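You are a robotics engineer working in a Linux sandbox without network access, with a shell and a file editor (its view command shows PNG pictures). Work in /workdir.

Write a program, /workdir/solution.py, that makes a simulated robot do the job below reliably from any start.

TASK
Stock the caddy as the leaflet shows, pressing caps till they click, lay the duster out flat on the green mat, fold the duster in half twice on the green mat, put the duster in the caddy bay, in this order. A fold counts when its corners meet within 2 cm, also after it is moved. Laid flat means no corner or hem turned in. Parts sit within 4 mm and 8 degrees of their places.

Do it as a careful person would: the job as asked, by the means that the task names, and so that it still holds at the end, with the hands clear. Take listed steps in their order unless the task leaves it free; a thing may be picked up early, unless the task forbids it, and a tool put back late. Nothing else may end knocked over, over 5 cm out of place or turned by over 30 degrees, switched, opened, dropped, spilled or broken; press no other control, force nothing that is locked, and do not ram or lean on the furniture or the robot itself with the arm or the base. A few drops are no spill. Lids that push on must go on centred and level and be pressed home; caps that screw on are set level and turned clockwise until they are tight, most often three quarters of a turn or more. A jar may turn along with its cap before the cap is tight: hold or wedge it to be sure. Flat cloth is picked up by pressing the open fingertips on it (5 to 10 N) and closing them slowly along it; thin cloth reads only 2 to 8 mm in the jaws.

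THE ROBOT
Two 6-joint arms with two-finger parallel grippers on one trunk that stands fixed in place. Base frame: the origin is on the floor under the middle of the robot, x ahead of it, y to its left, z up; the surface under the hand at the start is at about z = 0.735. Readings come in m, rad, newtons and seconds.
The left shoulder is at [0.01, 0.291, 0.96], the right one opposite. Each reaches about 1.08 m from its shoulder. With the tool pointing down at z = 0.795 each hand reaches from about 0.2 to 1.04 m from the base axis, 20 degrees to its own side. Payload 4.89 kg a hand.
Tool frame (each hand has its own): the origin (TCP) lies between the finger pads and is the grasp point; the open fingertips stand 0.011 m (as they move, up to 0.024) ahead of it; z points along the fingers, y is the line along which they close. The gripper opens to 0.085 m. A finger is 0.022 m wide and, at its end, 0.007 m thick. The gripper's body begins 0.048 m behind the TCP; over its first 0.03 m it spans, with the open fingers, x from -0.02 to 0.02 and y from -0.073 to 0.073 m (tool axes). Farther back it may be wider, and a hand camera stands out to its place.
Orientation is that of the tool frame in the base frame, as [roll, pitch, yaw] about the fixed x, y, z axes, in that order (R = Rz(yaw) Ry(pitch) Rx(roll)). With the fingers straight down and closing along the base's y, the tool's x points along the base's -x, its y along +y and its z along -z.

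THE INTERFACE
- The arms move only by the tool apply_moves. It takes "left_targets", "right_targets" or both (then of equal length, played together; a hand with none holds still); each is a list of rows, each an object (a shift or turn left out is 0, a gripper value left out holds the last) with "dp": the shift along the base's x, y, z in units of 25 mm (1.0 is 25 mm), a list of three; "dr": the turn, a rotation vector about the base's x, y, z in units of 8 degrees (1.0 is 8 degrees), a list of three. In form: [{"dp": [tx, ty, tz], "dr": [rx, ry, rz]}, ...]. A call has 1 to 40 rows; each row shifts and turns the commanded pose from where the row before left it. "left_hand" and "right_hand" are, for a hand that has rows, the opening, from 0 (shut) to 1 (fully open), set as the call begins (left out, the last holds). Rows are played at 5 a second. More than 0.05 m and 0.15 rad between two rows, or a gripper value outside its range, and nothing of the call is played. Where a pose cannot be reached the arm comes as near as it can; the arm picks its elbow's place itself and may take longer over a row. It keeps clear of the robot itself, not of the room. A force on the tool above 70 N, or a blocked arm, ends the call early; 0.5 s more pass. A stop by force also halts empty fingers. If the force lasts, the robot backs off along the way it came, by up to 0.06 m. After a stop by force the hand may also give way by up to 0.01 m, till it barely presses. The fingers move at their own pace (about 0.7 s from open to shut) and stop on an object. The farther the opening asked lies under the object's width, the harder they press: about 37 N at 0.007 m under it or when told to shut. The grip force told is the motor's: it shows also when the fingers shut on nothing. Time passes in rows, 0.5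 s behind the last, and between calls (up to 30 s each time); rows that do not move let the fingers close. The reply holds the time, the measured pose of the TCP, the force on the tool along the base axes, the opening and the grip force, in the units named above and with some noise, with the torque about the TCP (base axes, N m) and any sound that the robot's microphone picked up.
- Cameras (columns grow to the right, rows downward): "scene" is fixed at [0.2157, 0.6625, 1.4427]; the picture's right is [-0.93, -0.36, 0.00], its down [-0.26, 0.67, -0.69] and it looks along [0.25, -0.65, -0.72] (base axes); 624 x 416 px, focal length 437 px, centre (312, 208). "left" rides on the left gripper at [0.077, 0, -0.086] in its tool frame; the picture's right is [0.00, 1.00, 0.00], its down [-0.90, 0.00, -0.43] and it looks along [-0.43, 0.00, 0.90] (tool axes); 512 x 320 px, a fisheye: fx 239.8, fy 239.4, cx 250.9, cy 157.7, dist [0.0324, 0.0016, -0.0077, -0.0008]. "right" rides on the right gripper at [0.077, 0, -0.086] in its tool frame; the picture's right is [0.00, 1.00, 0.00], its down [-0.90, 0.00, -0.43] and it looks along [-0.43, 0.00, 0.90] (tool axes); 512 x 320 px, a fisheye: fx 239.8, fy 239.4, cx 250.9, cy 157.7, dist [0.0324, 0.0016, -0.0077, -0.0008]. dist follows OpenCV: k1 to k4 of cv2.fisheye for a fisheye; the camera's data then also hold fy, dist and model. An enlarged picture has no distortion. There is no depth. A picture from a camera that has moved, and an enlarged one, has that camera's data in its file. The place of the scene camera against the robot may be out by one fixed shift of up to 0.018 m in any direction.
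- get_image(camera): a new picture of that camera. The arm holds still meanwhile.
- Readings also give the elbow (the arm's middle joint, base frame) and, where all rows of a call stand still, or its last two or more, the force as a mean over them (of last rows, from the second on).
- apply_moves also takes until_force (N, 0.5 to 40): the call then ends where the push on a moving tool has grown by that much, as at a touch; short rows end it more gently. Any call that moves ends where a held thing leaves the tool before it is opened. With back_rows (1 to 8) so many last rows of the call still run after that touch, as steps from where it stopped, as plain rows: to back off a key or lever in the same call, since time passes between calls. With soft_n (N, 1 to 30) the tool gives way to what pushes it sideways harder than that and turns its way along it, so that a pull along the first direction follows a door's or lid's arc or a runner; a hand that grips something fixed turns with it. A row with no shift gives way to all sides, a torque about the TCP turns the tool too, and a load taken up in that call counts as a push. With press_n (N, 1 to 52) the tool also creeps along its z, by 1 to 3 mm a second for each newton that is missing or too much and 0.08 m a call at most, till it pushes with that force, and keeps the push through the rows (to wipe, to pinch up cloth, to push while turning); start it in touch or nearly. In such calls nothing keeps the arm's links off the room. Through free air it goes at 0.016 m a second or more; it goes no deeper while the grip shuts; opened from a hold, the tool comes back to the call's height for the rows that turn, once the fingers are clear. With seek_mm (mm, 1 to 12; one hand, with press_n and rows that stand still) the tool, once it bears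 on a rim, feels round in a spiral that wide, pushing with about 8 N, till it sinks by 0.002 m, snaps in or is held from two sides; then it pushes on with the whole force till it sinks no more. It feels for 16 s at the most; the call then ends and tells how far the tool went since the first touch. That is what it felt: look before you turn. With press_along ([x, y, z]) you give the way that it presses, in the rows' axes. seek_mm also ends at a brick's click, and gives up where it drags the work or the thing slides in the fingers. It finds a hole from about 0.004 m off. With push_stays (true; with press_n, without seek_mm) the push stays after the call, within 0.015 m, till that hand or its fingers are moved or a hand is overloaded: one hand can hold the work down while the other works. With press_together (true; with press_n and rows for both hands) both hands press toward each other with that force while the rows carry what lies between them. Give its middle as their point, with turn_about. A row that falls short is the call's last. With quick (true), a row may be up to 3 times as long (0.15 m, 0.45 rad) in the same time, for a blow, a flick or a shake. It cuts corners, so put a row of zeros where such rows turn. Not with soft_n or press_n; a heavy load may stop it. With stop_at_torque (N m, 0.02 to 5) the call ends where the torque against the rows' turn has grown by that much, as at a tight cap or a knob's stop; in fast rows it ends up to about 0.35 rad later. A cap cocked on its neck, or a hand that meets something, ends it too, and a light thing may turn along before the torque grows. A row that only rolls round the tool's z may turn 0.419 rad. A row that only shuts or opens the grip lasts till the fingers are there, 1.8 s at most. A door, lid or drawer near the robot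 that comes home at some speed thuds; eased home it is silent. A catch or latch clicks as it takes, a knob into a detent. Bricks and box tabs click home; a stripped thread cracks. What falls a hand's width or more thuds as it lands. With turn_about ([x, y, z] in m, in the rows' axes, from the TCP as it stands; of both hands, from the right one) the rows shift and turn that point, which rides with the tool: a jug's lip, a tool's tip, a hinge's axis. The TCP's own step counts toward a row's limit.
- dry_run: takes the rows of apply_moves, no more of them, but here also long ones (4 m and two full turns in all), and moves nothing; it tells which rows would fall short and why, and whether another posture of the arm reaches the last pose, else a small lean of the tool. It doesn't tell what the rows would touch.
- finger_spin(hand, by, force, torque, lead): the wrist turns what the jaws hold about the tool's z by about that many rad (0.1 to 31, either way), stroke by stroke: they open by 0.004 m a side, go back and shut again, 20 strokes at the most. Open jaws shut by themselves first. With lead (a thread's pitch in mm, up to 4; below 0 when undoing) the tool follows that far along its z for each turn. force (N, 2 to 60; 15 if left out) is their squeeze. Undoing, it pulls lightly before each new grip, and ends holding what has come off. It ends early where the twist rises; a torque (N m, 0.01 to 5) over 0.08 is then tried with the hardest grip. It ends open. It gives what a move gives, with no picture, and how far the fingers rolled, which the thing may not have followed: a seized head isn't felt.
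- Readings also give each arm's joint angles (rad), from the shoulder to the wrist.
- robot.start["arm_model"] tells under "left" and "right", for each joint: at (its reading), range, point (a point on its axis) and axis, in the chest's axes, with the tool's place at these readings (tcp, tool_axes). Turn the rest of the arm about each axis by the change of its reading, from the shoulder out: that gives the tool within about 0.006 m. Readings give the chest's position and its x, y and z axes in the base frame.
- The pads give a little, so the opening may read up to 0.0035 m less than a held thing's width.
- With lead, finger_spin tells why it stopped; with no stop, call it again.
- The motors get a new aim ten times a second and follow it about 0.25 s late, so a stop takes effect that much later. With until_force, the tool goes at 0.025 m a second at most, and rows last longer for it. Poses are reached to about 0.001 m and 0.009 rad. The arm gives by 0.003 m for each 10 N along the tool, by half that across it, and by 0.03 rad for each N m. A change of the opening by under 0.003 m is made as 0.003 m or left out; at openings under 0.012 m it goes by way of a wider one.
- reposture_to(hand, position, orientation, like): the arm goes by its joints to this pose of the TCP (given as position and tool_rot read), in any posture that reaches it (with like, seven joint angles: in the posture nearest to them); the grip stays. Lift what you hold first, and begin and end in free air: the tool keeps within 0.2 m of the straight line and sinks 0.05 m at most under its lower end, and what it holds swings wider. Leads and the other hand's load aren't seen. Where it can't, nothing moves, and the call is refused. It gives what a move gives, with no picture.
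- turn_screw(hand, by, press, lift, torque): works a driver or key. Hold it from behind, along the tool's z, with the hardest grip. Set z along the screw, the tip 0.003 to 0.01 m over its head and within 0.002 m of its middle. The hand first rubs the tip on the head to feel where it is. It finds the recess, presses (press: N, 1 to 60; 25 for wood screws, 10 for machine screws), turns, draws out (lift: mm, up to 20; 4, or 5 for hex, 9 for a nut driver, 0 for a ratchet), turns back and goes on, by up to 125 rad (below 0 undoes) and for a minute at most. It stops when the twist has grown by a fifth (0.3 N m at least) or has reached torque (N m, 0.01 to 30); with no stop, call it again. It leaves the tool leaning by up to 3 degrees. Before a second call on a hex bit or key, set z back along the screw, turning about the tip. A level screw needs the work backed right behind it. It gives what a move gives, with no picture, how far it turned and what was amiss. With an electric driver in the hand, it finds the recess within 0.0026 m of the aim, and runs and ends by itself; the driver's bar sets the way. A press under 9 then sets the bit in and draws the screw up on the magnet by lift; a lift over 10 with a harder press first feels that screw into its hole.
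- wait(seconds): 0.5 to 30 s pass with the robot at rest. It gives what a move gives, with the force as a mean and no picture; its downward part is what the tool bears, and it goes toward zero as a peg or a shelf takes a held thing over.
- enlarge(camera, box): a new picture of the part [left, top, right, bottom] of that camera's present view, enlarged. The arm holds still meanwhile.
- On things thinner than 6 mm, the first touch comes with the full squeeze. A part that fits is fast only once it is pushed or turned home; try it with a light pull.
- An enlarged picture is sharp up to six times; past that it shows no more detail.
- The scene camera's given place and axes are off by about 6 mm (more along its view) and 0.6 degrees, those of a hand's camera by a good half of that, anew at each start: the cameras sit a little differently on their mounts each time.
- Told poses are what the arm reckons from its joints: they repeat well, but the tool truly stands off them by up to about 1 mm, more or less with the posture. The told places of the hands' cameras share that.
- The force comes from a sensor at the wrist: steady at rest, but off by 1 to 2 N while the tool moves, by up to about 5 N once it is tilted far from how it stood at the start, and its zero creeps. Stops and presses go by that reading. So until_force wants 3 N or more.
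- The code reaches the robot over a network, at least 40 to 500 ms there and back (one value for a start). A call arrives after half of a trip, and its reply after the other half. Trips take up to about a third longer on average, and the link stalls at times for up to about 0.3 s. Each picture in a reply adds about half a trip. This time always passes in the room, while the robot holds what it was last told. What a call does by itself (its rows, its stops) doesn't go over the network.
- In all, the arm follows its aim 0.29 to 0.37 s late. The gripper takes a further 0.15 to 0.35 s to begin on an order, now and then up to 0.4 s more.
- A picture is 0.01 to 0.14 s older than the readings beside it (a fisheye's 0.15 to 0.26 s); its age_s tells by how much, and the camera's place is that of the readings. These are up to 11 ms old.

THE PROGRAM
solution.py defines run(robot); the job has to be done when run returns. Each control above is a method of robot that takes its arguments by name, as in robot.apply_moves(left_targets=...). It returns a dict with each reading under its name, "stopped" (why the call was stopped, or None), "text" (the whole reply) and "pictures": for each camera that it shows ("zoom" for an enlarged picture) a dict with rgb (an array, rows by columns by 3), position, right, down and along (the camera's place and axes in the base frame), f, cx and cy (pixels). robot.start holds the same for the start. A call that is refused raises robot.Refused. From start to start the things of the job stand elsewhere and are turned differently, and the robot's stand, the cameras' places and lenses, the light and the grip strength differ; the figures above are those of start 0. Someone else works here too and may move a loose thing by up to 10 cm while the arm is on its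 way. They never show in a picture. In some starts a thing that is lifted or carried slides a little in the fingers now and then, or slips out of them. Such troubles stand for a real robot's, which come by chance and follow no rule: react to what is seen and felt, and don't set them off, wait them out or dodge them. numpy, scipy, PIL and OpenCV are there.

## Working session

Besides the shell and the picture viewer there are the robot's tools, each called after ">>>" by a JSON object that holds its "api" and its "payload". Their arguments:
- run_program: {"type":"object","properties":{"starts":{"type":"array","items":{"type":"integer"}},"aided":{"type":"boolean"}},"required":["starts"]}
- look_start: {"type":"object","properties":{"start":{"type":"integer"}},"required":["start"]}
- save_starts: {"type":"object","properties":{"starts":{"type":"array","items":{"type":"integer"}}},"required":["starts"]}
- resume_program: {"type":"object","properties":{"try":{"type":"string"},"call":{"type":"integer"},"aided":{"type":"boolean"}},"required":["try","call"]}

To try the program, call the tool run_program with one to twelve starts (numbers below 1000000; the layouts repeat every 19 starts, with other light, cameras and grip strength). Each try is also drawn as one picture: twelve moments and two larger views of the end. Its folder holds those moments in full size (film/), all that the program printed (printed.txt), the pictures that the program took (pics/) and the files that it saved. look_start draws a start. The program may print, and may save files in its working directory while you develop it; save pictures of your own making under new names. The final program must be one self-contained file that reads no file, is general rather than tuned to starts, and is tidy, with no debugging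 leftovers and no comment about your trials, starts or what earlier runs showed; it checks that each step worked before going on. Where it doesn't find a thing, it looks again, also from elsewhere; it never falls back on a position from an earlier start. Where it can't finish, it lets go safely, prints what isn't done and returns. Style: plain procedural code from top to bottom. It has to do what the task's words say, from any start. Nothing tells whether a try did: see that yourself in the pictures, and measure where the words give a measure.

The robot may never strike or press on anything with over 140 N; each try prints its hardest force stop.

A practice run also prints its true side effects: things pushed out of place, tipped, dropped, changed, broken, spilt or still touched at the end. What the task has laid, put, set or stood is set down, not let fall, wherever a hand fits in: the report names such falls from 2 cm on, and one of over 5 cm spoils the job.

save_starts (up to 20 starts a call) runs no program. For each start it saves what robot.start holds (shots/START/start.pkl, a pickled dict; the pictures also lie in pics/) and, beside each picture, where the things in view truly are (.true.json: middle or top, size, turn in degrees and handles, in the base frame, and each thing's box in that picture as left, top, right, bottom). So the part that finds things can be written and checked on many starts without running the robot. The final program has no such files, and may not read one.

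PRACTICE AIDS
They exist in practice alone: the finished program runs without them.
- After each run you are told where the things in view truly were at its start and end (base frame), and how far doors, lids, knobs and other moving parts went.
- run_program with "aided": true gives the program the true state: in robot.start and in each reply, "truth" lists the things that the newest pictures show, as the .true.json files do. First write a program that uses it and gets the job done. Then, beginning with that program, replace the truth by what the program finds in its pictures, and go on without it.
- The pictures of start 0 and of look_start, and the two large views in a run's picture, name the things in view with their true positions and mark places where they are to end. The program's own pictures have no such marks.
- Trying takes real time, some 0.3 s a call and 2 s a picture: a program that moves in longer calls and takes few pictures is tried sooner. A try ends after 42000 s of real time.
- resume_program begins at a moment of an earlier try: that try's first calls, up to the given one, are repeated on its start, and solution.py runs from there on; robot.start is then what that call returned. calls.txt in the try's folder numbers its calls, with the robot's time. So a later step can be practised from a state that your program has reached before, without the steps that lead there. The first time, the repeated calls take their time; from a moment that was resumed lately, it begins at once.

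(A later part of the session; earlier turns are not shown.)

```bash
cd /workdir; ls -R runs/003_start0 | head -80; cat runs/003_start0/calls.txt; cut -c1-900 runs/003_start0/printed.txt | head -70
```

```text
runs/003_start0:
calls.txt
film
film.png
pics
printed.txt
solution.py

runs/003_start0/film:
00_0s.png
01_0s.png
02_0s.png
03_5s.png
04_5s.png
05_5s.png
06_5s.png
07_5s.png
08_5s.png
09_5s.png
10_5s.png
11_5s.png

runs/003_start0/pics:
000_left.json
000_left.png
000_right.json
000_right.png
000_scene.json
000_scene.png
002_left.json
002_left.png
003_zoom.json
003_zoom.png
004_zoom.json
004_zoom.png
005_zoom.json
005_zoom.png
006_zoom.json
006_zoom.png
007_zoom.json
007_zoom.png
008_zoom.json
008_zoom.png
009_zoom.json
009_zoom.png
010_zoom.json
010_zoom.png
011_zoom.json
011_zoom.png
012_zoom.json
012_zoom.png
013_zoom.json
013_zoom.png
1 2.5 s apply_moves
2 2.6 s get_image
3 3.0 s enlarge
4 3.2 s enlarge
5 3.4 s enlarge
6 3.6 s enlarge
7 3.8 s enlarge
8 4.0 s enlarge
9 4.2 s enlarge
10 4.4 s enlarge
11 4.6 s enlarge
12 5.0 s enlarge
13 5.2 s enlarge
dict_keys(['stopped', 'text', 't', 'left_position', 'left_tool_rot', 'left_force', 'left_wrist_torque', 'left_gripper_width', 'left_grip_force', 'left_joint angles', 'left_elbow', 'right_position', 'right_tool_rot', 'right_force', 'right_wrist_torque', 'right_gripper_width', 'right_grip_force', 'right_joint angles', 'right_elbow', 'chest position', 'chest axes', 'truth', 'pictures', 'arm_model'])
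[{'name': 'cleaning caddy', 'centre': [0.417, -0.156, 0.748], 'size': [0.202, 0.251, 0.026], 'yaw': -88.0, 'tilt': 0, 'foot_top_z': [0.735, 0.761]}, {'name': 'cleaner bottle', 'centre': [0.706, -0.31, 0.779], 'size': [0.034, 0.034, 0.088], 'yaw': -120.0, 'tilt': 0, 'foot_top_z': [0.735, 0.823]}, {'name': 'swab tube', 'centre': [0.391, -0.35, 0.77], 'size': [0.028, 0.028, 0.07], 'yaw': -94.0, 'tilt': 0, 'foot_top_z': [0.735, 0.804]}, {'name': 'dusting brush', 'centre': [0.513, -0.306, 0.775], 'size': [0.028, 0.028, 0.08], 'yaw': -5.0, 'tilt': 0, 'foot_top_z': [0.735, 0.815]}, {'name': 'air blower', 'centre': [0.398, -0.481, 0.787], 'size': [0.043, 0.043, 0.104], 'yaw': 50.0, 'tilt': 0, 'foot_top_z': [0.735, 0.839]}, {'name': 'bottle cap', 'centre': [0.591, -0.359, 0.747], 'size': [0.027, 0.027, 0.025], 'yaw': 0.0, 'tilt': 0, 'foot_top_z': [0.735, 0.76]}, {'name': 'tube cap', 'centre': [0.
['Refused', 'start']
2.117039203643799 t: 2.5
left_position: [0.5544, 0.0829, 1.0346]
left_tool_rot: [3.142, 0.557, 3.14]
left_force: [0.4, 0.1, -0.4]
left_wrist_torque: [-0.06, -0.01, -0.05]
left_gripper_width: 0.0852
left_grip_force: 0.0
left_joint angles: [0.471, 0.117, 0.0, 1.962, 2.587, 1.813, 0.407]
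left_elbow: [0.1011, 0.391, 1.3821]
right_position: [0.5398, -0.5372, 1.0337]
right_tool_rot: [3.141, 0.0, -3.141]
right_force: [0.0, 0.0, 0.2]
right_wrist_torque: [-0.01, 0.0, 0.01]
right_gripper_width: 0.0852
right_grip_force: 0.1
right_joint angles: [-0.515, -0.002, 0.0, 1.855, 1.854, 1.571, -0.515]
right_elbow: [0.063, -0.413, 1.3851]
left joints allow a turn about the tool's z of: [3.316, -2.618]
chest position: [0.0001, 0.0001, 0.9601]
chest axes: [[1.0, 0.0, 0.0], [0.0, 1.0, 0.0], [0.0, 0.0, 1.0]] dict_keys([])
taken dict_keys(['left'])
3.45 times; it has an f, cx and cy of its own {'position': array([0.4434, 0.0842, 1.0657]), 'right': array([1.5e-03, 1.0e+00, 4.0e-04]), 'down': array([ 0.5393, -0.0011,  0.8421]), 'along': array([ 0.8421, -0.0011, -0.5393]), 'f': 826.9, 'cx': 478.8, 'cy': 445.3, 'age_s': 0.22, 'rgb': (512, 512, 3)}
3.38 times; it has an f, cx and cy of its own {'position': array([0.4435, 0.0842, 1.0657]), 'right': array([1.4e-03, 1.0e+00, 4.0e-04]), 'down': array([ 0.5395, -0.0011,  0.842 ]), 'along': array([ 0.842 , -0.001 , -0.5395]), 'f': 811.7, 'cx': 3.2, 'cy': 444.4, 'age_s': 0.243, 'rgb': (512, 512, 3)}
3.51 times; it has an f, cx and cy of its own {'position': array([0.4435, 0.0842, 1.0657]), 'right': array([1.4e-03, 1.0e+00, 4.0e-04]), 'down': array([ 0.5395, -0.0011,  0.842 ]), 'along': array([ 0.842 , -0.001 , -0.5395]), 'f': 841.2, 'cx': 478.7, 'cy': 126.2, 'age_s': 0.244, 'rgb': (512, 512, 3)}
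3.45 times; it has an f, cx and cy of its own {'position': array([0.4435, 0.0842, 1.0657]), 'right': array([1.4e-03, 1.0e+00, 4.0e-04]), 'down': array([ 0.5395, -0.0011,  0.842 ]), 'along': array([ 0.842 , -0.001 , -0.5395]), 'f': 826.9, 'cx': 2.8, 'cy': 126.9, 'age_s': 0.221, 'rgb': (512, 512, 3)}
0.50 times; it has an f, cx and cy of its own {'position': array([0.4435, 0.0842, 1.0656]), 'right': array([1.4e-03, 1.0e+00, 4.0e-04]), 'down': array([ 0.5396, -0.0011,  0.842 ]), 'along': array([ 0.842 , -0.001 , -0.5396]), 'f': 119.4, 'cx': 255.8, 'cy': 255.8, 'age_s': 0.232, 'rgb': (512, 512, 3)}
3.47 times; it has an f, cx and cy of its own {'position': array([0.2157, 0.6625, 1.4427]), 'right': array([-0.9326, -0.3609,  0.    ]), 'down': array([-0.2596,  0.6709, -0.6946]), 'along': array([ 0.2507, -0.6478, -0.7194]), 'f': 1514.8, 'cx': 1081.6, 'cy': 547.7, 'age_s': 0.046, 'rgb': (416, 624, 3)}
3.47 times; it has an f, cx and cy of its own {'position': array([0.2157, 0.6625, 1.4427]), 'right': array([-0.9326, -0.3609,  0.    ]), 'down': array([-0.2596,  0.6709, -0.6946]), 'along': array([ 0.2507, -0.6478, -0.7194]), 'f': 1514.8, 'cx': 804.3, 'cy': 547.7, 'age_s': 0.047, 'rgb': (416, 624, 3)}
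3.20 times; it has an f, cx and cy of its own {'position': array([0.2157, 0.6625, 1.4427]), 'right': array([-0.9326, -0.3609,  0.    ]), 'down': array([-0.2596,  0.6709, -0.6946]), 'along': array([ 0.2507, -0.6478, -0.7194]), 'f': 1398.3, 'cx': 998.4, 'cy': 153.6, 'age_s': 0.047, 'rgb': (416, 624, 3)}
3.20 times; it has an f, cx and cy of its own {'position': array([0.2157, 0.6625, 1.4427]), 'right': array([-0.9326, -0.3609,  0.    ]), 'down': array([-0.2596,  0.6709, -0.6946]), 'along': array([ 0.2507, -0.6478, -0.7194]), 'f': 1398.3, 'cx': 782.4, 'cy': 249.6, 'age_s': 0.035, 'rgb': (416, 624, 3)}
3.90 times; it has an f, cx and cy of its own {'position': array([0.2157, 0.6625, 1.4427]), 'right': array([-0.9326, -0.3609,  0.    ]), 'down': array([-0.2596,  0.6709, -0.6946]), 'along': array([ 0.2507, -0.6478, -0.7194]), 'f': 1704.1, 'cx': 202.8, 'cy': 609.7, 'age_s': 0.022, 'rgb': (416, 624, 3)}
4.80 times; it has an f, cx and cy of its own {'position': array([0.2157, 0.6625, 1.4427]), 'right': array([-0.9326, -0.3609,  0.    ]), 'down': array([-0.2596,  0.6709, -0.6946]), 'along': array([ 0.2507, -0.6478, -0.7194]), 'f': 2097.4, 'cx': 105.6, 'cy': 426.4, 'age_s': 0.032, 'rgb': (416, 624, 3)}
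```

```bash
cd /workdir; cat > mont.py <<'E'
import sys
from PIL import Image, ImageDraw
def mont(files,out,cols=3,scale=1.0,label=True):
    ims=[Image.open(f).convert('RGB') if isinstance(f,str) else Image.fromarray(f) for f in files]
    ims=[im.resize((int(im.width*scale),int(im.height*scale)),Image.LANCZOS) if scale!=1 else im for im in ims]
    w=max(i.width for i in ims);h=max(i.height for i in ims)
    rows=(len(ims)+cols-1)//cols
    W=Image.new('RGB',(w*min(cols,len(ims)),h*rows))
    for j,im in enumerate(ims):
        if label and isinstance(files[j],str): ImageDraw.Draw(im).text((3,3),'/'.join(files[j].split('/')[-3:]).replace('/pics',''),fill=(255,0,255))
        W.paste(im,(w*(j%cols),h*(j//cols)))
    W.save(out)
if __name__=='__main__':
    mont(sys.argv[4:],sys.argv[1],int(sys.argv[2]),float(sys.argv[3]))
E
P=runs/003_start0/pics; python3 mont.py v/a.png 3 1 $P/002_left.png $P/003_zoom.png $P/004_zoom.png $P/007_zoom.png $P/005_zoom.png $P/006_zoom.png;  python3 mont.py v/b.png 3 1 $P/008_zoom.png $P/009_zoom.png $P/01[0-3]_zoom.png
```

```text
(no output)
```

View /workdir/v/a.png

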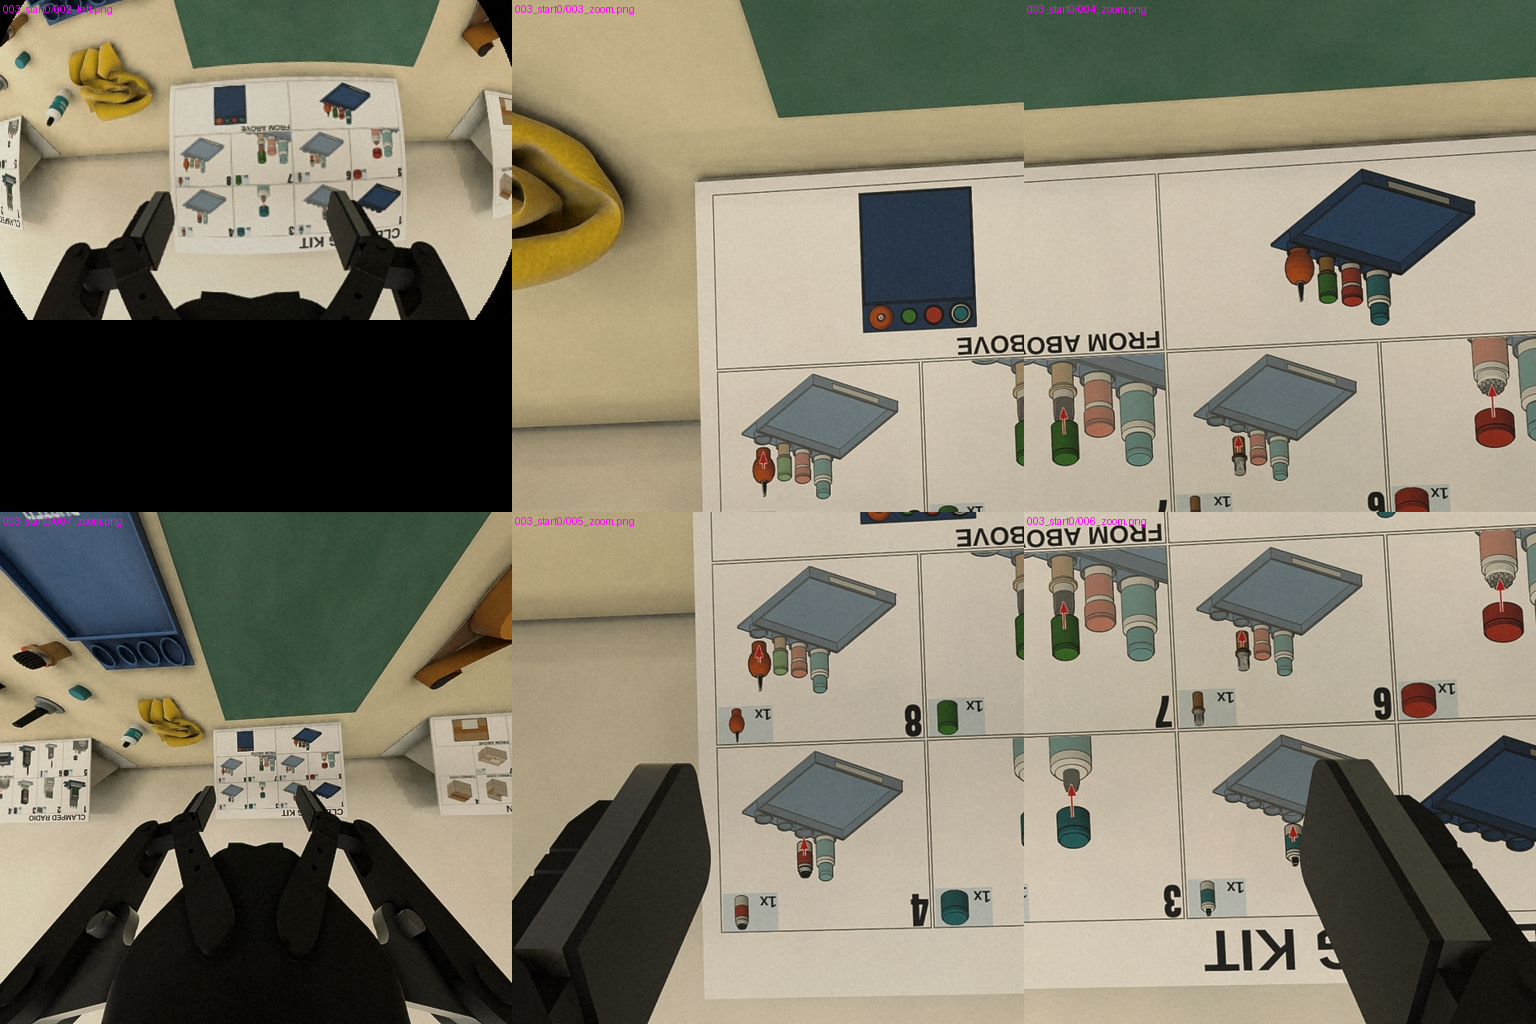

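View /workdir/v/b.png

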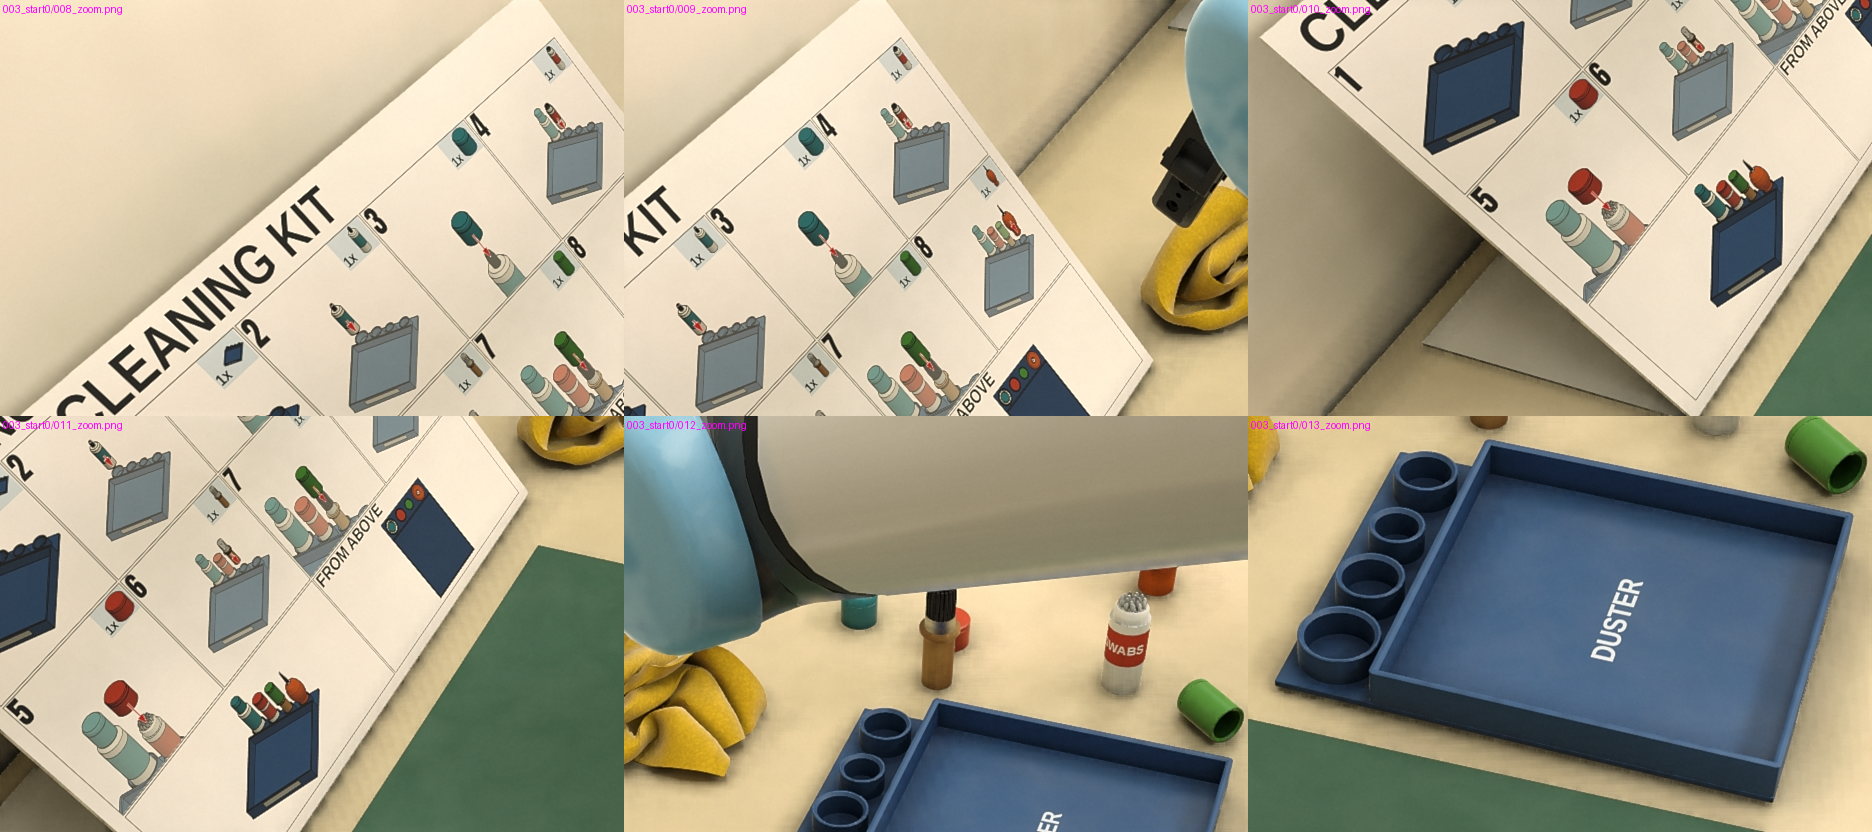

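```bash
cd /workdir; which gcc g++ cc clang; python3 -c "import mujoco" ; python3 -c "import matplotlib"; python3 -c "import sklearn"; python3 -c "import torch"; python3 -c "import numba"
cat > devlib.py <<'E'
import numpy as np, time, pickle, cv2, os
from PIL import Image
from scipy.spatial.transform import Rotation as Ro
S={}
def begin(robot):
    S['robot']=robot; S['r']=robot.start; S['truth']={}; S['n']=0; S['t0']=time.time()
    note(robot.start)
def note(r):
    if 'left_position' in r: S['r']=r
    for t in r.get('truth') or []: S['truth'][t['name']]=t
    return r
def pos(h): return np.array(S['r'][h+'_position'],float)
def rot(h): return Ro.from_euler('xyz',S['r'][h+'_tool_rot']).as_matrix()
def force(h): return np.array(S['r'][h+'_force'],float)
def width(h): return S['r'][h+'_gripper_width']
def Rz(a): return Ro.from_rotvec([0,0,a]).as_matrix()
def Ry(a): return Ro.from_rotvec([0,a,0]).as_matrix()
def Rx(a): return Ro.from_rotvec([a,0,0]).as_matrix()
DOWN=np.diag([-1.,1,-1])
def down(yaw=0,pitch=0,roll=0): return Rz(yaw)@Ry(-pitch)@Rx(roll)@DOWN
def row(dp,dr=(0,0,0)): return {'dp':[float(v)/0.025 for v in dp],'dr':[float(v)/np.radians(8) for v in dr]}
def play(**k):
    r=note(S['robot'].apply_moves(**k))
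    if r['stopped']: print('STOPPED',r['stopped'])
    return r
def go(h,p=None,R=None,step=0.045,turn=0.14,grip=None,**k):
    return both({h:(p,R)},step,turn,{h:grip},**k)
def both(T,step=0.045,turn=0.14,grip={},**k):
    D={}
    for h,(p,R) in T.items():
        D[h]=((np.array(p)-pos(h)) if p is not None else np.zeros(3), Ro.from_matrix(R@rot(h).T).as_rotvec() if R is not None else np.zeros(3))
    n=max(1,int(np.ceil(max(max(np.linalg.norm(d)/step,np.linalg.norm(w)/turn) for d,w in D.values()))))
    left=n
    while left>0:
        m=min(40,left); left-=m
        a={h+'_targets':[row(d/n,w/n)]*m for h,(d,w) in D.items()}
        for h,g in grip.items():
            if g is not None: a[h+'_hand']=float(np.clip(g/0.085,0,1))
        r=play(**a,**k)
        if r['stopped']: break
    return r
def jaws(h,w,n=1,**k): return play(**{h+'_targets':[row([0,0,0])]*n,h+'_hand':float(np.clip(w/0.085,0,1))},**k)
def pic(c): return note(S['robot'].get_image(camera=c))['pictures'][c]
def zoom(c,box): return note(S['robot'].enlarge(camera=c,box=[float(b) for b in box]))['pictures']['zoom']
def project(c,P):
    d=np.asarray(P,float)-c['position']
    x,y,z=d@c['right'],d@c['down'],d@c['along']
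    if c.get('model')=='fisheye':
        r=np.hypot(x,y)+1e-12; th=np.arctan2(r,z); k=c['dist']; t2=th*th
        s=th*(1+t2*(k[0]+t2*(k[1]+t2*(k[2]+t2*k[3]))))/r
        return np.stack([c['cx']+c['f']*x*s,c['cy']+c['fy']*y*s],-1)
    return np.stack([c['cx']+c['f']*x/z,c['cy']+c['f']*y/z],-1)
def camof(h):
    if h=='scene': return S['robot'].start['pictures']['scene'] if 'scene' in S['robot'].start['pictures'] else S.setdefault('sc',None) or S.__setitem__('sc',pic('scene')) or S['sc']
    if ('c',h) not in S: S['c',h]=dict(pic(h))
    c=dict(S['c',h]); R=rot(h)
    c['position']=pos(h)+R@[0.077,0,-0.086]; c['right']=R@[0,1,0]; c['down']=R@[-0.903,0,-0.43]; c['along']=R@[-0.43,0,0.903]
    return c
def zoom_at(h,P,size):
    c=camof(h); u=project(c,P); d=np.linalg.norm(np.array(P)-c['position']); s=c['f']*size/d/2
    H,W=c['rgb'].shape[:2]
    return zoom(h,[max(0,u[0]-s),max(0,u[1]-s),min(W,u[0]+s),min(H,u[1]+s)])
def st(msg=''):
    r=S['r']; print(f"[{r['t']:.1f} w{time.time()-S['t0']:.0f}] {msg}",*[f"{h[0]}: {np.round(pos(h),4)} F{force(h)} w{width(h):.4f} g{r[h+'_grip_force']}" for h in('left','right')])
E
cat > solution.py <<'E'
import sys; sys.path.insert(0,'/workdir')
from devlib import *
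def run(robot):
    begin(robot); print(os.getcwd(), os.cpu_count())
    T=dict(S['truth'])
    for n in ['cleaner bottle','swab tube','dusting brush','air blower','bottle cap','tube cap','brush cap','duster']:
        c=np.array(T[n]['centre'])
        go('right',[c[0]-0.03,c[1],0.90],down()); st(n)
        zoom_at('right',c,0.13 if n!='duster' else 0.25)
    c=np.array(T['cleaning caddy']['centre'])
    go('right',[c[0]+0.05,c[1],0.9],down()); pic('right'); zoom_at('right',c+[0.1,0,0],0.22)
    st()
E
```

```text
which: no gcc in (/usr/local/sbin:/usr/local/bin:/usr/sbin:/usr/bin:/sbin:/bin)
which: no g++ in (/usr/local/sbin:/usr/local/bin:/usr/sbin:/usr/bin:/sbin:/bin)
which: no cc in (/usr/local/sbin:/usr/local/bin:/usr/sbin:/usr/bin:/sbin:/bin)
which: no clang in (/usr/local/sbin:/usr/local/bin:/usr/sbin:/usr/bin:/sbin:/bin)
Traceback (most recent call last):
  File "<string>", line 1, in <module>
    import matplotlib
ModuleNotFoundError: No module named 'matplotlib'
Traceback (most recent call last):
  File "<string>", line 1, in <module>
    import sklearn
ModuleNotFoundError: No module named 'sklearn'
Traceback (most recent call last):
  File "<string>", line 1, in <module>
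    import torch
ModuleNotFoundError: No module named 'torch'
Traceback (most recent call last):
  File "<string>", line 1, in <module>
    import numba
ModuleNotFoundError: No module named 'numba'
```

>>> {"api": "run_program", "payload": {"starts": [0,4,13], "aided": true}}

```text
start 0: the program ran to its end; ended at 20 s after 20 calls; force stops 0; side effects: none; picture: runs/004_start0/film.png
truly, at the start (base frame, m): cleaning caddy middle [0.417, -0.156, 0.748], turned -88.0 degrees; cleaner bottle middle [0.706, -0.31, 0.779], turned -120.0 degrees; swab tube middle [0.391, -0.35, 0.77], turned -94.0 degrees; dusting brush middle [0.513, -0.306, 0.775], turned -5.0 degrees; air blower middle [0.398, -0.481, 0.787], turned 50.0 degrees; bottle cap middle [0.591, -0.359, 0.747], turned 0.0 degrees; tube cap middle [0.521, -0.357, 0.745], turned -156.0 degrees; brush cap middle [0.323, -0.324, 0.749], turned 140.0 degrees; duster middle [0.694, -0.178, 0.755], its own corners [[0.612, -0.231, 0.739], [0.607, -0.146, 0.741], [0.744, -0.201, 0.755], [0.746, -0.27, 0.736]], 21% lying open; green mat top [0.458, 0.171, 0.737], turned -86.0 degrees; caddy bay top [0.393, -0.156, 0.741], turned -88.0 degrees; radio housing middle [0.563, -0.574, 0.795], turned -86.0 degrees; short antenna middle [0.628, -0.499, 0.784], turned 94.0 degrees; channel knob middle [0.46, -0.531, 0.745], turned 94.0 degrees; antenna holder middle [0.628, -0.499, 0.747], turned -86.0 degrees; volume knob middle [0.435, -0.612, 0.743], turned 94.0 degrees
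truly, at the end (base frame, m): cleaning caddy middle [0.417, -0.156, 0.748], turned -88.0 degrees; cleaner bottle middle [0.706, -0.31, 0.779], turned -120.0 degrees; swab tube middle [0.391, -0.35, 0.77], turned -94.0 degrees; dusting brush middle [0.513, -0.306, 0.775], turned -5.0 degrees; air blower middle [0.398, -0.481, 0.787], turned 50.0 degrees; bottle cap middle [0.591, -0.359, 0.747], turned 0.0 degrees; tube cap middle [0.521, -0.357, 0.745], turned -156.0 degrees; brush cap middle [0.323, -0.324, 0.749], turned 140.0 degrees; duster middle [0.694, -0.178, 0.755], its own corners [[0.612, -0.231, 0.739], [0.607, -0.146, 0.741], [0.744, -0.201, 0.755], [0.746, -0.27, 0.736]], 21% lying open; green mat top [0.458, 0.171, 0.737], turned -86.0 degrees; caddy bay top [0.393, -0.156, 0.741], turned -88.0 degrees; leaflet middle [0.796, 0.153, 0.868], turned -86.0 degrees; short antenna middle [0.628, -0.499, 0.784], turned 94.0 degrees; channel knob middle [0.46, -0.531, 0.745], turned 94.0 degrees; antenna holder middle [0.628, -0.499, 0.747], turned -86.0 degrees; radio housing middle [0.563, -0.574, 0.795], turned -86.0 degrees
/workdir/runs/004_start0 2
[2.4 w2] cleaner bottle l: [0.5545 0.083  1.0345] F[0.5 0.4 0. ] w0.0852 g0.1 r: [ 0.6764 -0.3097  0.8998] F[ 0.3 -0.6  0.2] w0.0852 g0.2
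[5.4 w6] swab tube l: [0.5544 0.0829 1.0346] F[ 0.2  0.2 -0.4] w0.0852 g0.1 r: [ 0.3613 -0.3496  0.8992] F[ 0.4 -0.2  0.2] w0.0852 g0.1
[7.1 w8] dusting brush l: [0.5547 0.0831 1.0345] F[0.9 0.  0. ] w0.0852 g0.0 r: [ 0.4827 -0.3064  0.9002] F[-0.2  0.1  0. ] w0.0852 g0.0
[9.1 w11] air blower l: [0.5545 0.0827 1.0345] F[0.3 0.1 0.1] w0.0852 g0.0 r: [ 0.3688 -0.481   0.9006] F[0.5 0.1 0. ] w0.0852 g0.1
[11.5 w14] bottle cap l: [0.5546 0.0831 1.0345] F[0.4 0.1 0.2] w0.0852 g0.2 r: [ 0.5608 -0.3591  0.9003] F[-0.4 -0.1 -0.3] w0.0852 g0.0
[12.9 w16] tube cap l: [0.5544 0.0828 1.0346] F[ 0.3  0.  -0.2] w0.0852 g0.1 r: [ 0.4914 -0.3578  0.9   ] F[ 0.3 -0.6  0.1] w0.0852 g0.1
[14.9 w19] brush cap l: [0.5543 0.0829 1.0346] F[0.2 0.3 0.2] w0.0852 g0.1 r: [ 0.2923 -0.3239  0.8995] F[ 0.5  0.  -0.1] w0.0852 g0.1
[17.8 w23] duster l: [0.5545 0.083  1.0345] F[ 0.3 -0.2  0.4] w0.0852 g0.0 r: [ 0.6636 -0.1771  0.9009] F[-0.3 -0.3 -0.6] w0.0852 g0.0
[19.9 w28]  l: [0.5545 0.0828 1.0345] F[ 0.4  0.7 -0.1] w0.0852 g0.2 r: [ 0.4677 -0.1565  0.9   ] F[-0.2  0.1  0.1] w0.0852 g0.1

start 4: the program ran to its end; ended at 23 s after 20 calls; force stops 0; side effects: none; picture: runs/004_start4/film.png
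truly, at the start (base frame, m): cleaning caddy middle [0.434, -0.035, 0.749], turned 15.0 degrees; cleaner bottle middle [0.686, -0.258, 0.779], turned 174.0 degrees; swab tube middle [0.332, -0.275, 0.77], turned -112.0 degrees; dusting brush middle [0.371, -0.35, 0.775], turned -29.0 degrees; air blower middle [0.32, -0.519, 0.787], turned 99.0 degrees; bottle cap middle [0.538, -0.222, 0.747], turned 150.0 degrees; tube cap middle [0.356, -0.423, 0.745], turned 83.0 degrees; brush cap middle [0.609, -0.357, 0.749], turned -76.0 degrees; duster middle [0.669, -0.2, 0.757], its own corners [[0.614, -0.227, 0.736], [0.59, -0.154, 0.736], [0.736, -0.223, 0.748], [0.76, -0.273, 0.748]], 20% lying open; green mat top [0.465, 0.179, 0.737], turned -89.0 degrees; caddy bay top [0.44, -0.059, 0.742], turned 15.0 degrees; radio housing middle [0.531, -0.57, 0.795], turned -89.0 degrees; short antenna middle [0.6, -0.499, 0.784], turned 91.0 degrees; leaflet middle [0.794, 0.158, 0.868], turned -89.0 degrees; antenna holder middle [0.6, -0.499, 0.747], turned -89.0 degrees; channel knob middle [0.43, -0.522, 0.745], turned 91.0 degrees
truly, at the end (base frame, m): cleaning caddy middle [0.434, -0.035, 0.749], turned 15.0 degrees; cleaner bottle middle [0.686, -0.258, 0.779], turned 174.0 degrees; swab tube middle [0.332, -0.275, 0.77], turned -112.0 degrees; dusting brush middle [0.371, -0.35, 0.775], turned -29.0 degrees; air blower middle [0.32, -0.519, 0.787], turned 99.0 degrees; bottle cap middle [0.538, -0.222, 0.747], turned 150.0 degrees; tube cap middle [0.356, -0.423, 0.745], turned 83.0 degrees; brush cap middle [0.609, -0.357, 0.749], turned -76.0 degrees; duster middle [0.669, -0.2, 0.757], its own corners [[0.614, -0.227, 0.736], [0.59, -0.154, 0.736], [0.736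, -0.223, 0.748], [0.76, -0.273, 0.748]], 20% lying open; green mat top [0.465, 0.179, 0.737], turned -89.0 degrees; caddy bay top [0.44, -0.059, 0.742], turned 15.0 degrees; leaflet middle [0.794, 0.158, 0.868], turned -89.0 degrees
/workdir/runs/004_start4 2
[2.1 w2] cleaner bottle l: [0.558  0.0525 1.0418] F[-0.1 -0.1 -0.5] w0.0851 g0.0 r: [ 0.656  -0.2582  0.8997] F[-0.6  0.5  0.3] w0.0851 g0.1
[5.8 w6] swab tube l: [0.5582 0.0524 1.0417] F[-0.1 -0.3 -0.5] w0.0851 g0.1 r: [ 0.3029 -0.2748  0.9008] F[-0.6  0.3 -0.4] w0.0851 g0.1
[8.1 w10] dusting brush l: [0.5581 0.0524 1.0417] F[-0.2 -0.3 -0.6] w0.0851 g0.1 r: [ 0.3399 -0.3498  0.8987] F[0.1 0.1 0.1] w0.0851 g0.0
[10.0 w13] air blower l: [0.5581 0.0524 1.0419] F[-0.1  0.3 -0.6] w0.0851 g0.1 r: [ 0.2901 -0.5187  0.9   ] F[1.1 0.5 0.1] w0.0851 g0.1
[13.7 w16] bottle cap l: [0.5581 0.0523 1.0417] F[ 0.   0.4 -0.4] w0.0851 g0.1 r: [ 0.5074 -0.2228  0.9009] F[-0.1  0.   0. ] w0.0851 g0.1
[16.1 w19] tube cap l: [0.5581 0.0523 1.0417] F[ 0.1  0.3 -0.3] w0.0851 g0.1 r: [ 0.3272 -0.4228  0.8994] F[ 0.4 -0.2  0.3] w0.0851 g0.1
[18.3 w24] brush cap l: [0.558  0.0524 1.0418] F[0.2 0.1 0. ] w0.0851 g0.1 r: [ 0.579  -0.3569  0.9001] F[-1.1  0.3  0.5] w0.0851 g0.0
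[20.1 w26] duster l: [0.5581 0.0524 1.0418] F[ 0.2 -0.1 -0.5] w0.0851 g0.0 r: [ 0.6387 -0.2     0.9006] F[-0.5 -0.1  0.2] w0.0851 g0.1
[22.4 w31]  l: [0.5583 0.0525 1.0415] F[ 0.2  0.3 -0.3] w0.0851 g0.1 r: [ 0.4834 -0.0354  0.8995] F[ 0.4 -0.3 -0.4] w0.0851 g0.1

start 13: the program ran to its end; ended at 25 s after 20 calls; force stops 0; side effects: none; picture: runs/004_start13/film.png
truly, at the start (base frame, m): cleaning caddy middle [0.543, 0.019, 0.749], turned -172.0 degrees; cleaner bottle middle [0.684, -0.173, 0.779], turned -92.0 degrees; swab tube middle [0.467, -0.287, 0.77], turned -89.0 degrees; dusting brush middle [0.835, -0.236, 0.775], turned 44.0 degrees; air blower middle [0.563, -0.196, 0.787], turned 171.0 degrees; bottle cap middle [0.6, -0.303, 0.747], turned -79.0 degrees; tube cap middle [0.436, -0.193, 0.745], turned -112.0 degrees; brush cap middle [0.824, -0.129, 0.749], turned 153.0 degrees; duster middle [0.834, -0.021, 0.755], its own corners [[0.775, -0.066, 0.736], [0.749, 0.004, 0.756], [0.92, 0.01, 0.736], [0.901, -0.074, 0.743]], 23% lying open; green mat top [0.612, 0.288, 0.737], turned -84.0 degrees; caddy bay top [0.54, 0.043, 0.742], turned -172.0 degrees; channel knob middle [0.636, -0.413, 0.745], turned 96.0 degrees; short antenna middle [0.803, -0.377, 0.784], turned 96.0 degrees; radio housing middle [0.74, -0.453, 0.795], turned -84.0 degrees; antenna holder middle [0.803, -0.377, 0.747], turned -84.0 degrees; volume knob middle [0.614, -0.496, 0.743], turned 96.0 degrees
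truly, at the end (base frame, m): cleaning caddy middle [0.543, 0.019, 0.749], turned -172.0 degrees; cleaner bottle middle [0.684, -0.173, 0.779], turned -92.0 degrees; swab tube middle [0.467, -0.287, 0.77], turned -89.0 degrees; dusting brush middle [0.835, -0.236, 0.775], turned 44.0 degrees; air blower middle [0.563, -0.196, 0.787], turned 171.0 degrees; bottle cap middle [0.6, -0.303, 0.747], turned -79.0 degrees; tube cap middle [0.436, -0.193, 0.745], turned -112.0 degrees; brush cap middle [0.824, -0.129, 0.749], turned 153.0 degrees; duster middle [0.834, -0.021, 0.755], its own corners [[0.775, -0.066, 0.736], [0.749, 0.004, 0.756], [0.92, 0.01, 0.736], [0.901, -0.074, 0.743]], 23% lying open; green mat top [0.612, 0.288, 0.737], turned -84.0 degrees; caddy bay top [0.54, 0.043, 0.742], turned -172.0 degrees; leaflet middle [0.953, 0.281, 0.868], turned -84.0 degrees
/workdir/runs/004_start13 2
[1.3 w2] cleaner bottle l: [0.5101 0.2324 1.0618] F[ 0.  -0.3  0.1] w0.0850 g0.1 r: [ 0.654  -0.1734  0.9001] F[0.3 0.3 0.3] w0.0850 g0.0
[3.8 w5] swab tube l: [0.5103 0.2322 1.0617] F[ 0.   0.  -0.1] w0.0850 g0.0 r: [ 0.4367 -0.2867  0.8995] F[ 0.3  0.3 -0.2] w0.0850 g0.1
[7.5 w9] dusting brush l: [0.5103 0.2324 1.0618] F[ 0.1 -0.3  0.4] w0.0850 g0.1 r: [ 0.8048 -0.2359  0.9004] F[ 0.  -0.3  0.3] w0.0850 g0.0
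[10.0 w12] air blower l: [0.5103 0.2321 1.0617] F[-0.1 -0.4 -0.7] w0.0850 g0.1 r: [ 0.5331 -0.1969  0.9003] F[ 0.3  0.  -0.4] w0.0850 g0.0
[12.5 w15] bottle cap l: [0.5102 0.2322 1.0618] F[ 0.5 -0.2  0.3] w0.0850 g0.2 r: [ 0.5696 -0.3015  0.9001] F[ 0.1  0.1 -0.2] w0.0850 g0.0
[15.4 w18] tube cap l: [0.5102 0.2322 1.0618] F[-0.2  0.1 -0.1] w0.0850 g0.0 r: [ 0.4071 -0.1943  0.8999] F[0.3 0.1 0. ] w0.0850 g0.0
[19.1 w23] brush cap l: [0.5102 0.2322 1.0618] F[ 0.1 -0.3  0.4] w0.0850 g0.0 r: [ 0.7936 -0.1285  0.9   ] F[-0.2  0.1 -0.1] w0.0850 g0.0
[21.6 w29] duster l: [0.5102 0.2324 1.0618] F[ 0.6 -0.2  0.6] w0.0850 g0.1 r: [ 0.8042 -0.0216  0.9003] F[-0.3  0.3  0. ] w0.0850 g0.1
[24.5 w34]  l: [0.5102 0.2325 1.0618] F[ 0.1 -0.1  0.3] w0.0850 g0.1 r: [0.5941 0.0198 0.8991] F[ 0.1 -0.2 -0.2] w0.0850 g0.0
```

```bash
cd /workdir; python3 -c "import mujoco; print(mujoco.__version__)"; P=runs/004_start0/pics; ls $P | grep zoom.png | wc -l; python3 mont.py v/a.png 3 1 $P/*_zoom.png
```

```text
3.10.0
9
```

View /workdir/v/a.png

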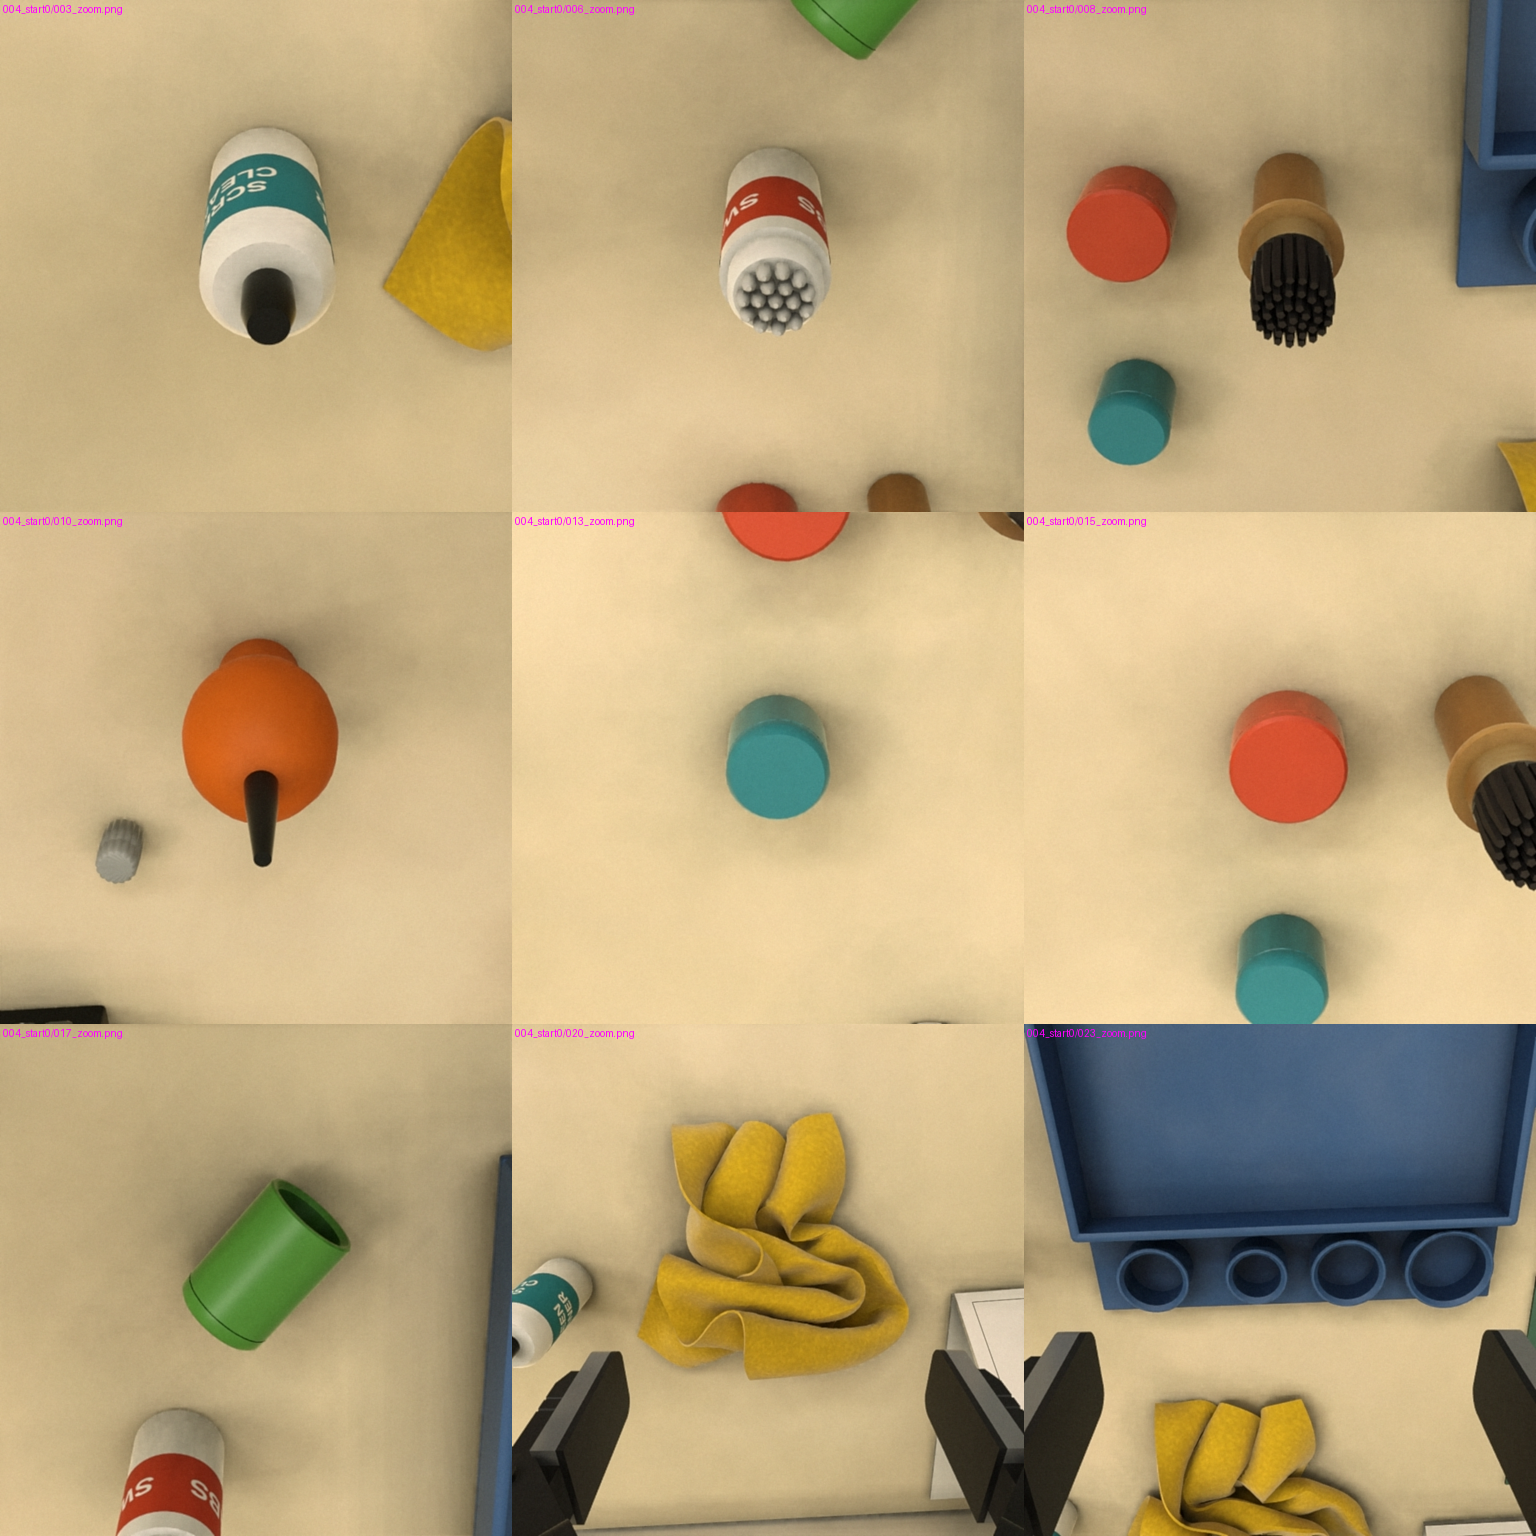

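```bash
cd /workdir; cat >> devlib.py <<'E'
_log=open('log.txt','a')
_p=print
def print(*a): _p(*a,file=_log,flush=True)
def cloth():
    pic('scene'); d=S['truth']['duster']; print('duster',d['own_corners'],d['lies_open'],d['top_z'],{k:v for k,v in d.items() if k not in('own_corners','lies_open','top_z','name','corners')}); return np.array(d['own_corners'])
def touch(h,dist,f=5,**k):
    return go(h,pos(h)+[0,0,-dist],step=0.005,until_force=f,**k)
def aim(P,at,up=(0,0,1)):
    "tool pose whose camera sits at P and looks at `at`, with the picture's down along up"
    a=np.array(at,float)-P; a/=np.linalg.norm(a); d=np.array(up,float); d-=a*(d@a); d/=np.linalg.norm(d); r=np.cross(d,a)
    R=np.c_[r,d,a]@np.array([[0,1,0],[-0.903,0,-0.43],[-0.43,0,0.903]]); R=Ro.from_matrix(R).as_matrix()
    return np.array(P)-R@[0.077,0,-0.086],R
E
cat > solution.py <<'E'
import sys; sys.path.insert(0,'/workdir')
from devlib import *
def run(robot):
    begin(robot)
    T=dict(S['truth']); m=np.array(T['green mat']['top'])
    go('left',[0.5,0.55,1.05],down())
    c=np.array(T['duster']['centre'])
    go('right',[c[0],c[1],0.88],down(),grip=0.04); st()
    go('right',[c[0],c[1],0.80]); st()
    touch('right',0.07); st('touched')
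    jaws('right',0,5); st('closed'); pic('right')
    go('right',[c[0],c[1],0.95],step=0.03); st(); cloth()
    go('right',[c[0],c[1],1.2],step=0.03); st(); cloth()
    go('right',[m[0],m[1]-0.05,1.2]); st(); cloth()
    go('left',*aim(np.array([m[0],m[1]+0.35,1.1]),[m[0],m[1]-0.05,1.02],(0,0,-1))) if 0 else None
    go('left',[m[0],m[1]+0.25,1.0],down(-np.pi/2,1.0)); st(); pic('left'); cloth()
    zoom_at('left',[m[0],m[1]-0.05,1.02],0.45)
    for k in range(3):
        go('right',None,Rz(0.7)@rot('right')); zoom_at('left',[m[0],m[1]-0.05,1.02],0.45); cloth()
    st()
E
```

```text
(no output)
```

>>> {"api": "run_program", "payload": {"starts": [0], "aided": true}}

```text
start 0: the program ran to its end; ended at 32 s after 26 calls; force stops 0; side effects: duster is still touched; picture: runs/005_start0/film.png
truly, at the start (base frame, m): cleaning caddy middle [0.417, -0.156, 0.748], turned -88.0 degrees; cleaner bottle middle [0.706, -0.31, 0.779], turned -120.0 degrees; swab tube middle [0.391, -0.35, 0.77], turned -94.0 degrees; dusting brush middle [0.513, -0.306, 0.775], turned -5.0 degrees; air blower middle [0.398, -0.481, 0.787], turned 50.0 degrees; bottle cap middle [0.591, -0.359, 0.747], turned 0.0 degrees; tube cap middle [0.521, -0.357, 0.745], turned -156.0 degrees; brush cap middle [0.323, -0.324, 0.749], turned 140.0 degrees; duster middle [0.694, -0.178, 0.755], its own corners [[0.612, -0.231, 0.739], [0.607, -0.146, 0.741], [0.744, -0.201, 0.755], [0.746, -0.27, 0.736]], 21% lying open; green mat top [0.458, 0.171, 0.737], turned -86.0 degrees; caddy bay top [0.393, -0.156, 0.741], turned -88.0 degrees; radio housing middle [0.563, -0.574, 0.795], turned -86.0 degrees; short antenna middle [0.628, -0.499, 0.784], turned 94.0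 degrees; channel knob middle [0.46, -0.531, 0.745], turned 94.0 degrees; antenna holder middle [0.628, -0.499, 0.747], turned -86.0 degrees; volume knob middle [0.435, -0.612, 0.743], turned 94.0 degrees
truly, at the end (base frame, m): cleaning caddy middle [0.417, -0.156, 0.748], turned -88.0 degrees; cleaner bottle middle [0.706, -0.31, 0.779], turned -120.0 degrees; swab tube middle [0.391, -0.35, 0.77], turned -94.0 degrees; dusting brush middle [0.513, -0.306, 0.775], turned -5.0 degrees; air blower middle [0.398, -0.481, 0.787], turned 50.0 degrees; bottle cap middle [0.591, -0.359, 0.747], turned 0.0 degrees; tube cap middle [0.521, -0.357, 0.745], turned -156.0 degrees; brush cap middle [0.323, -0.324, 0.749], turned 140.0 degrees; duster middle [0.455, 0.126, 1.02], its own corners [[0.475, 0.074, 0.845], [0.409, 0.179, 0.913], [0.511, 0.142, 1.174], [0.478, 0.082, 0.993]], 11% lying open; green mat top [0.458, 0.171, 0.737], turned -86.0 degrees; caddy bay top [0.393, -0.156, 0.741], turned -88.0 degrees; red tape gun middle [0.407, 0.482, 0.764], turned 14.0 degrees; spares carton back top flap middle [0.47, 0.738, 0.747], turned to 0.0 degrees (shut 90.0, open 0.0)
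truly, parts that move: spares carton right top flap turns from 90 (shut) to 0 (open) degrees: -0 at the start, -0 to -0 on the way, -0 at the end; spares carton back top flap turns from 90 (shut) to 0 (open) degrees: 0 at the start, 0 to 0 on the way, 0 at the end; spares carton right wall turns from 90 (shut) to 0 (open) degrees: 2 at the start, 2 to 2 on the way, 2 at the end; spares carton back wall turns from 90 (shut) to 0 (open) degrees: 178 at the start, 178 to 178 on the way, 178 at the end
```

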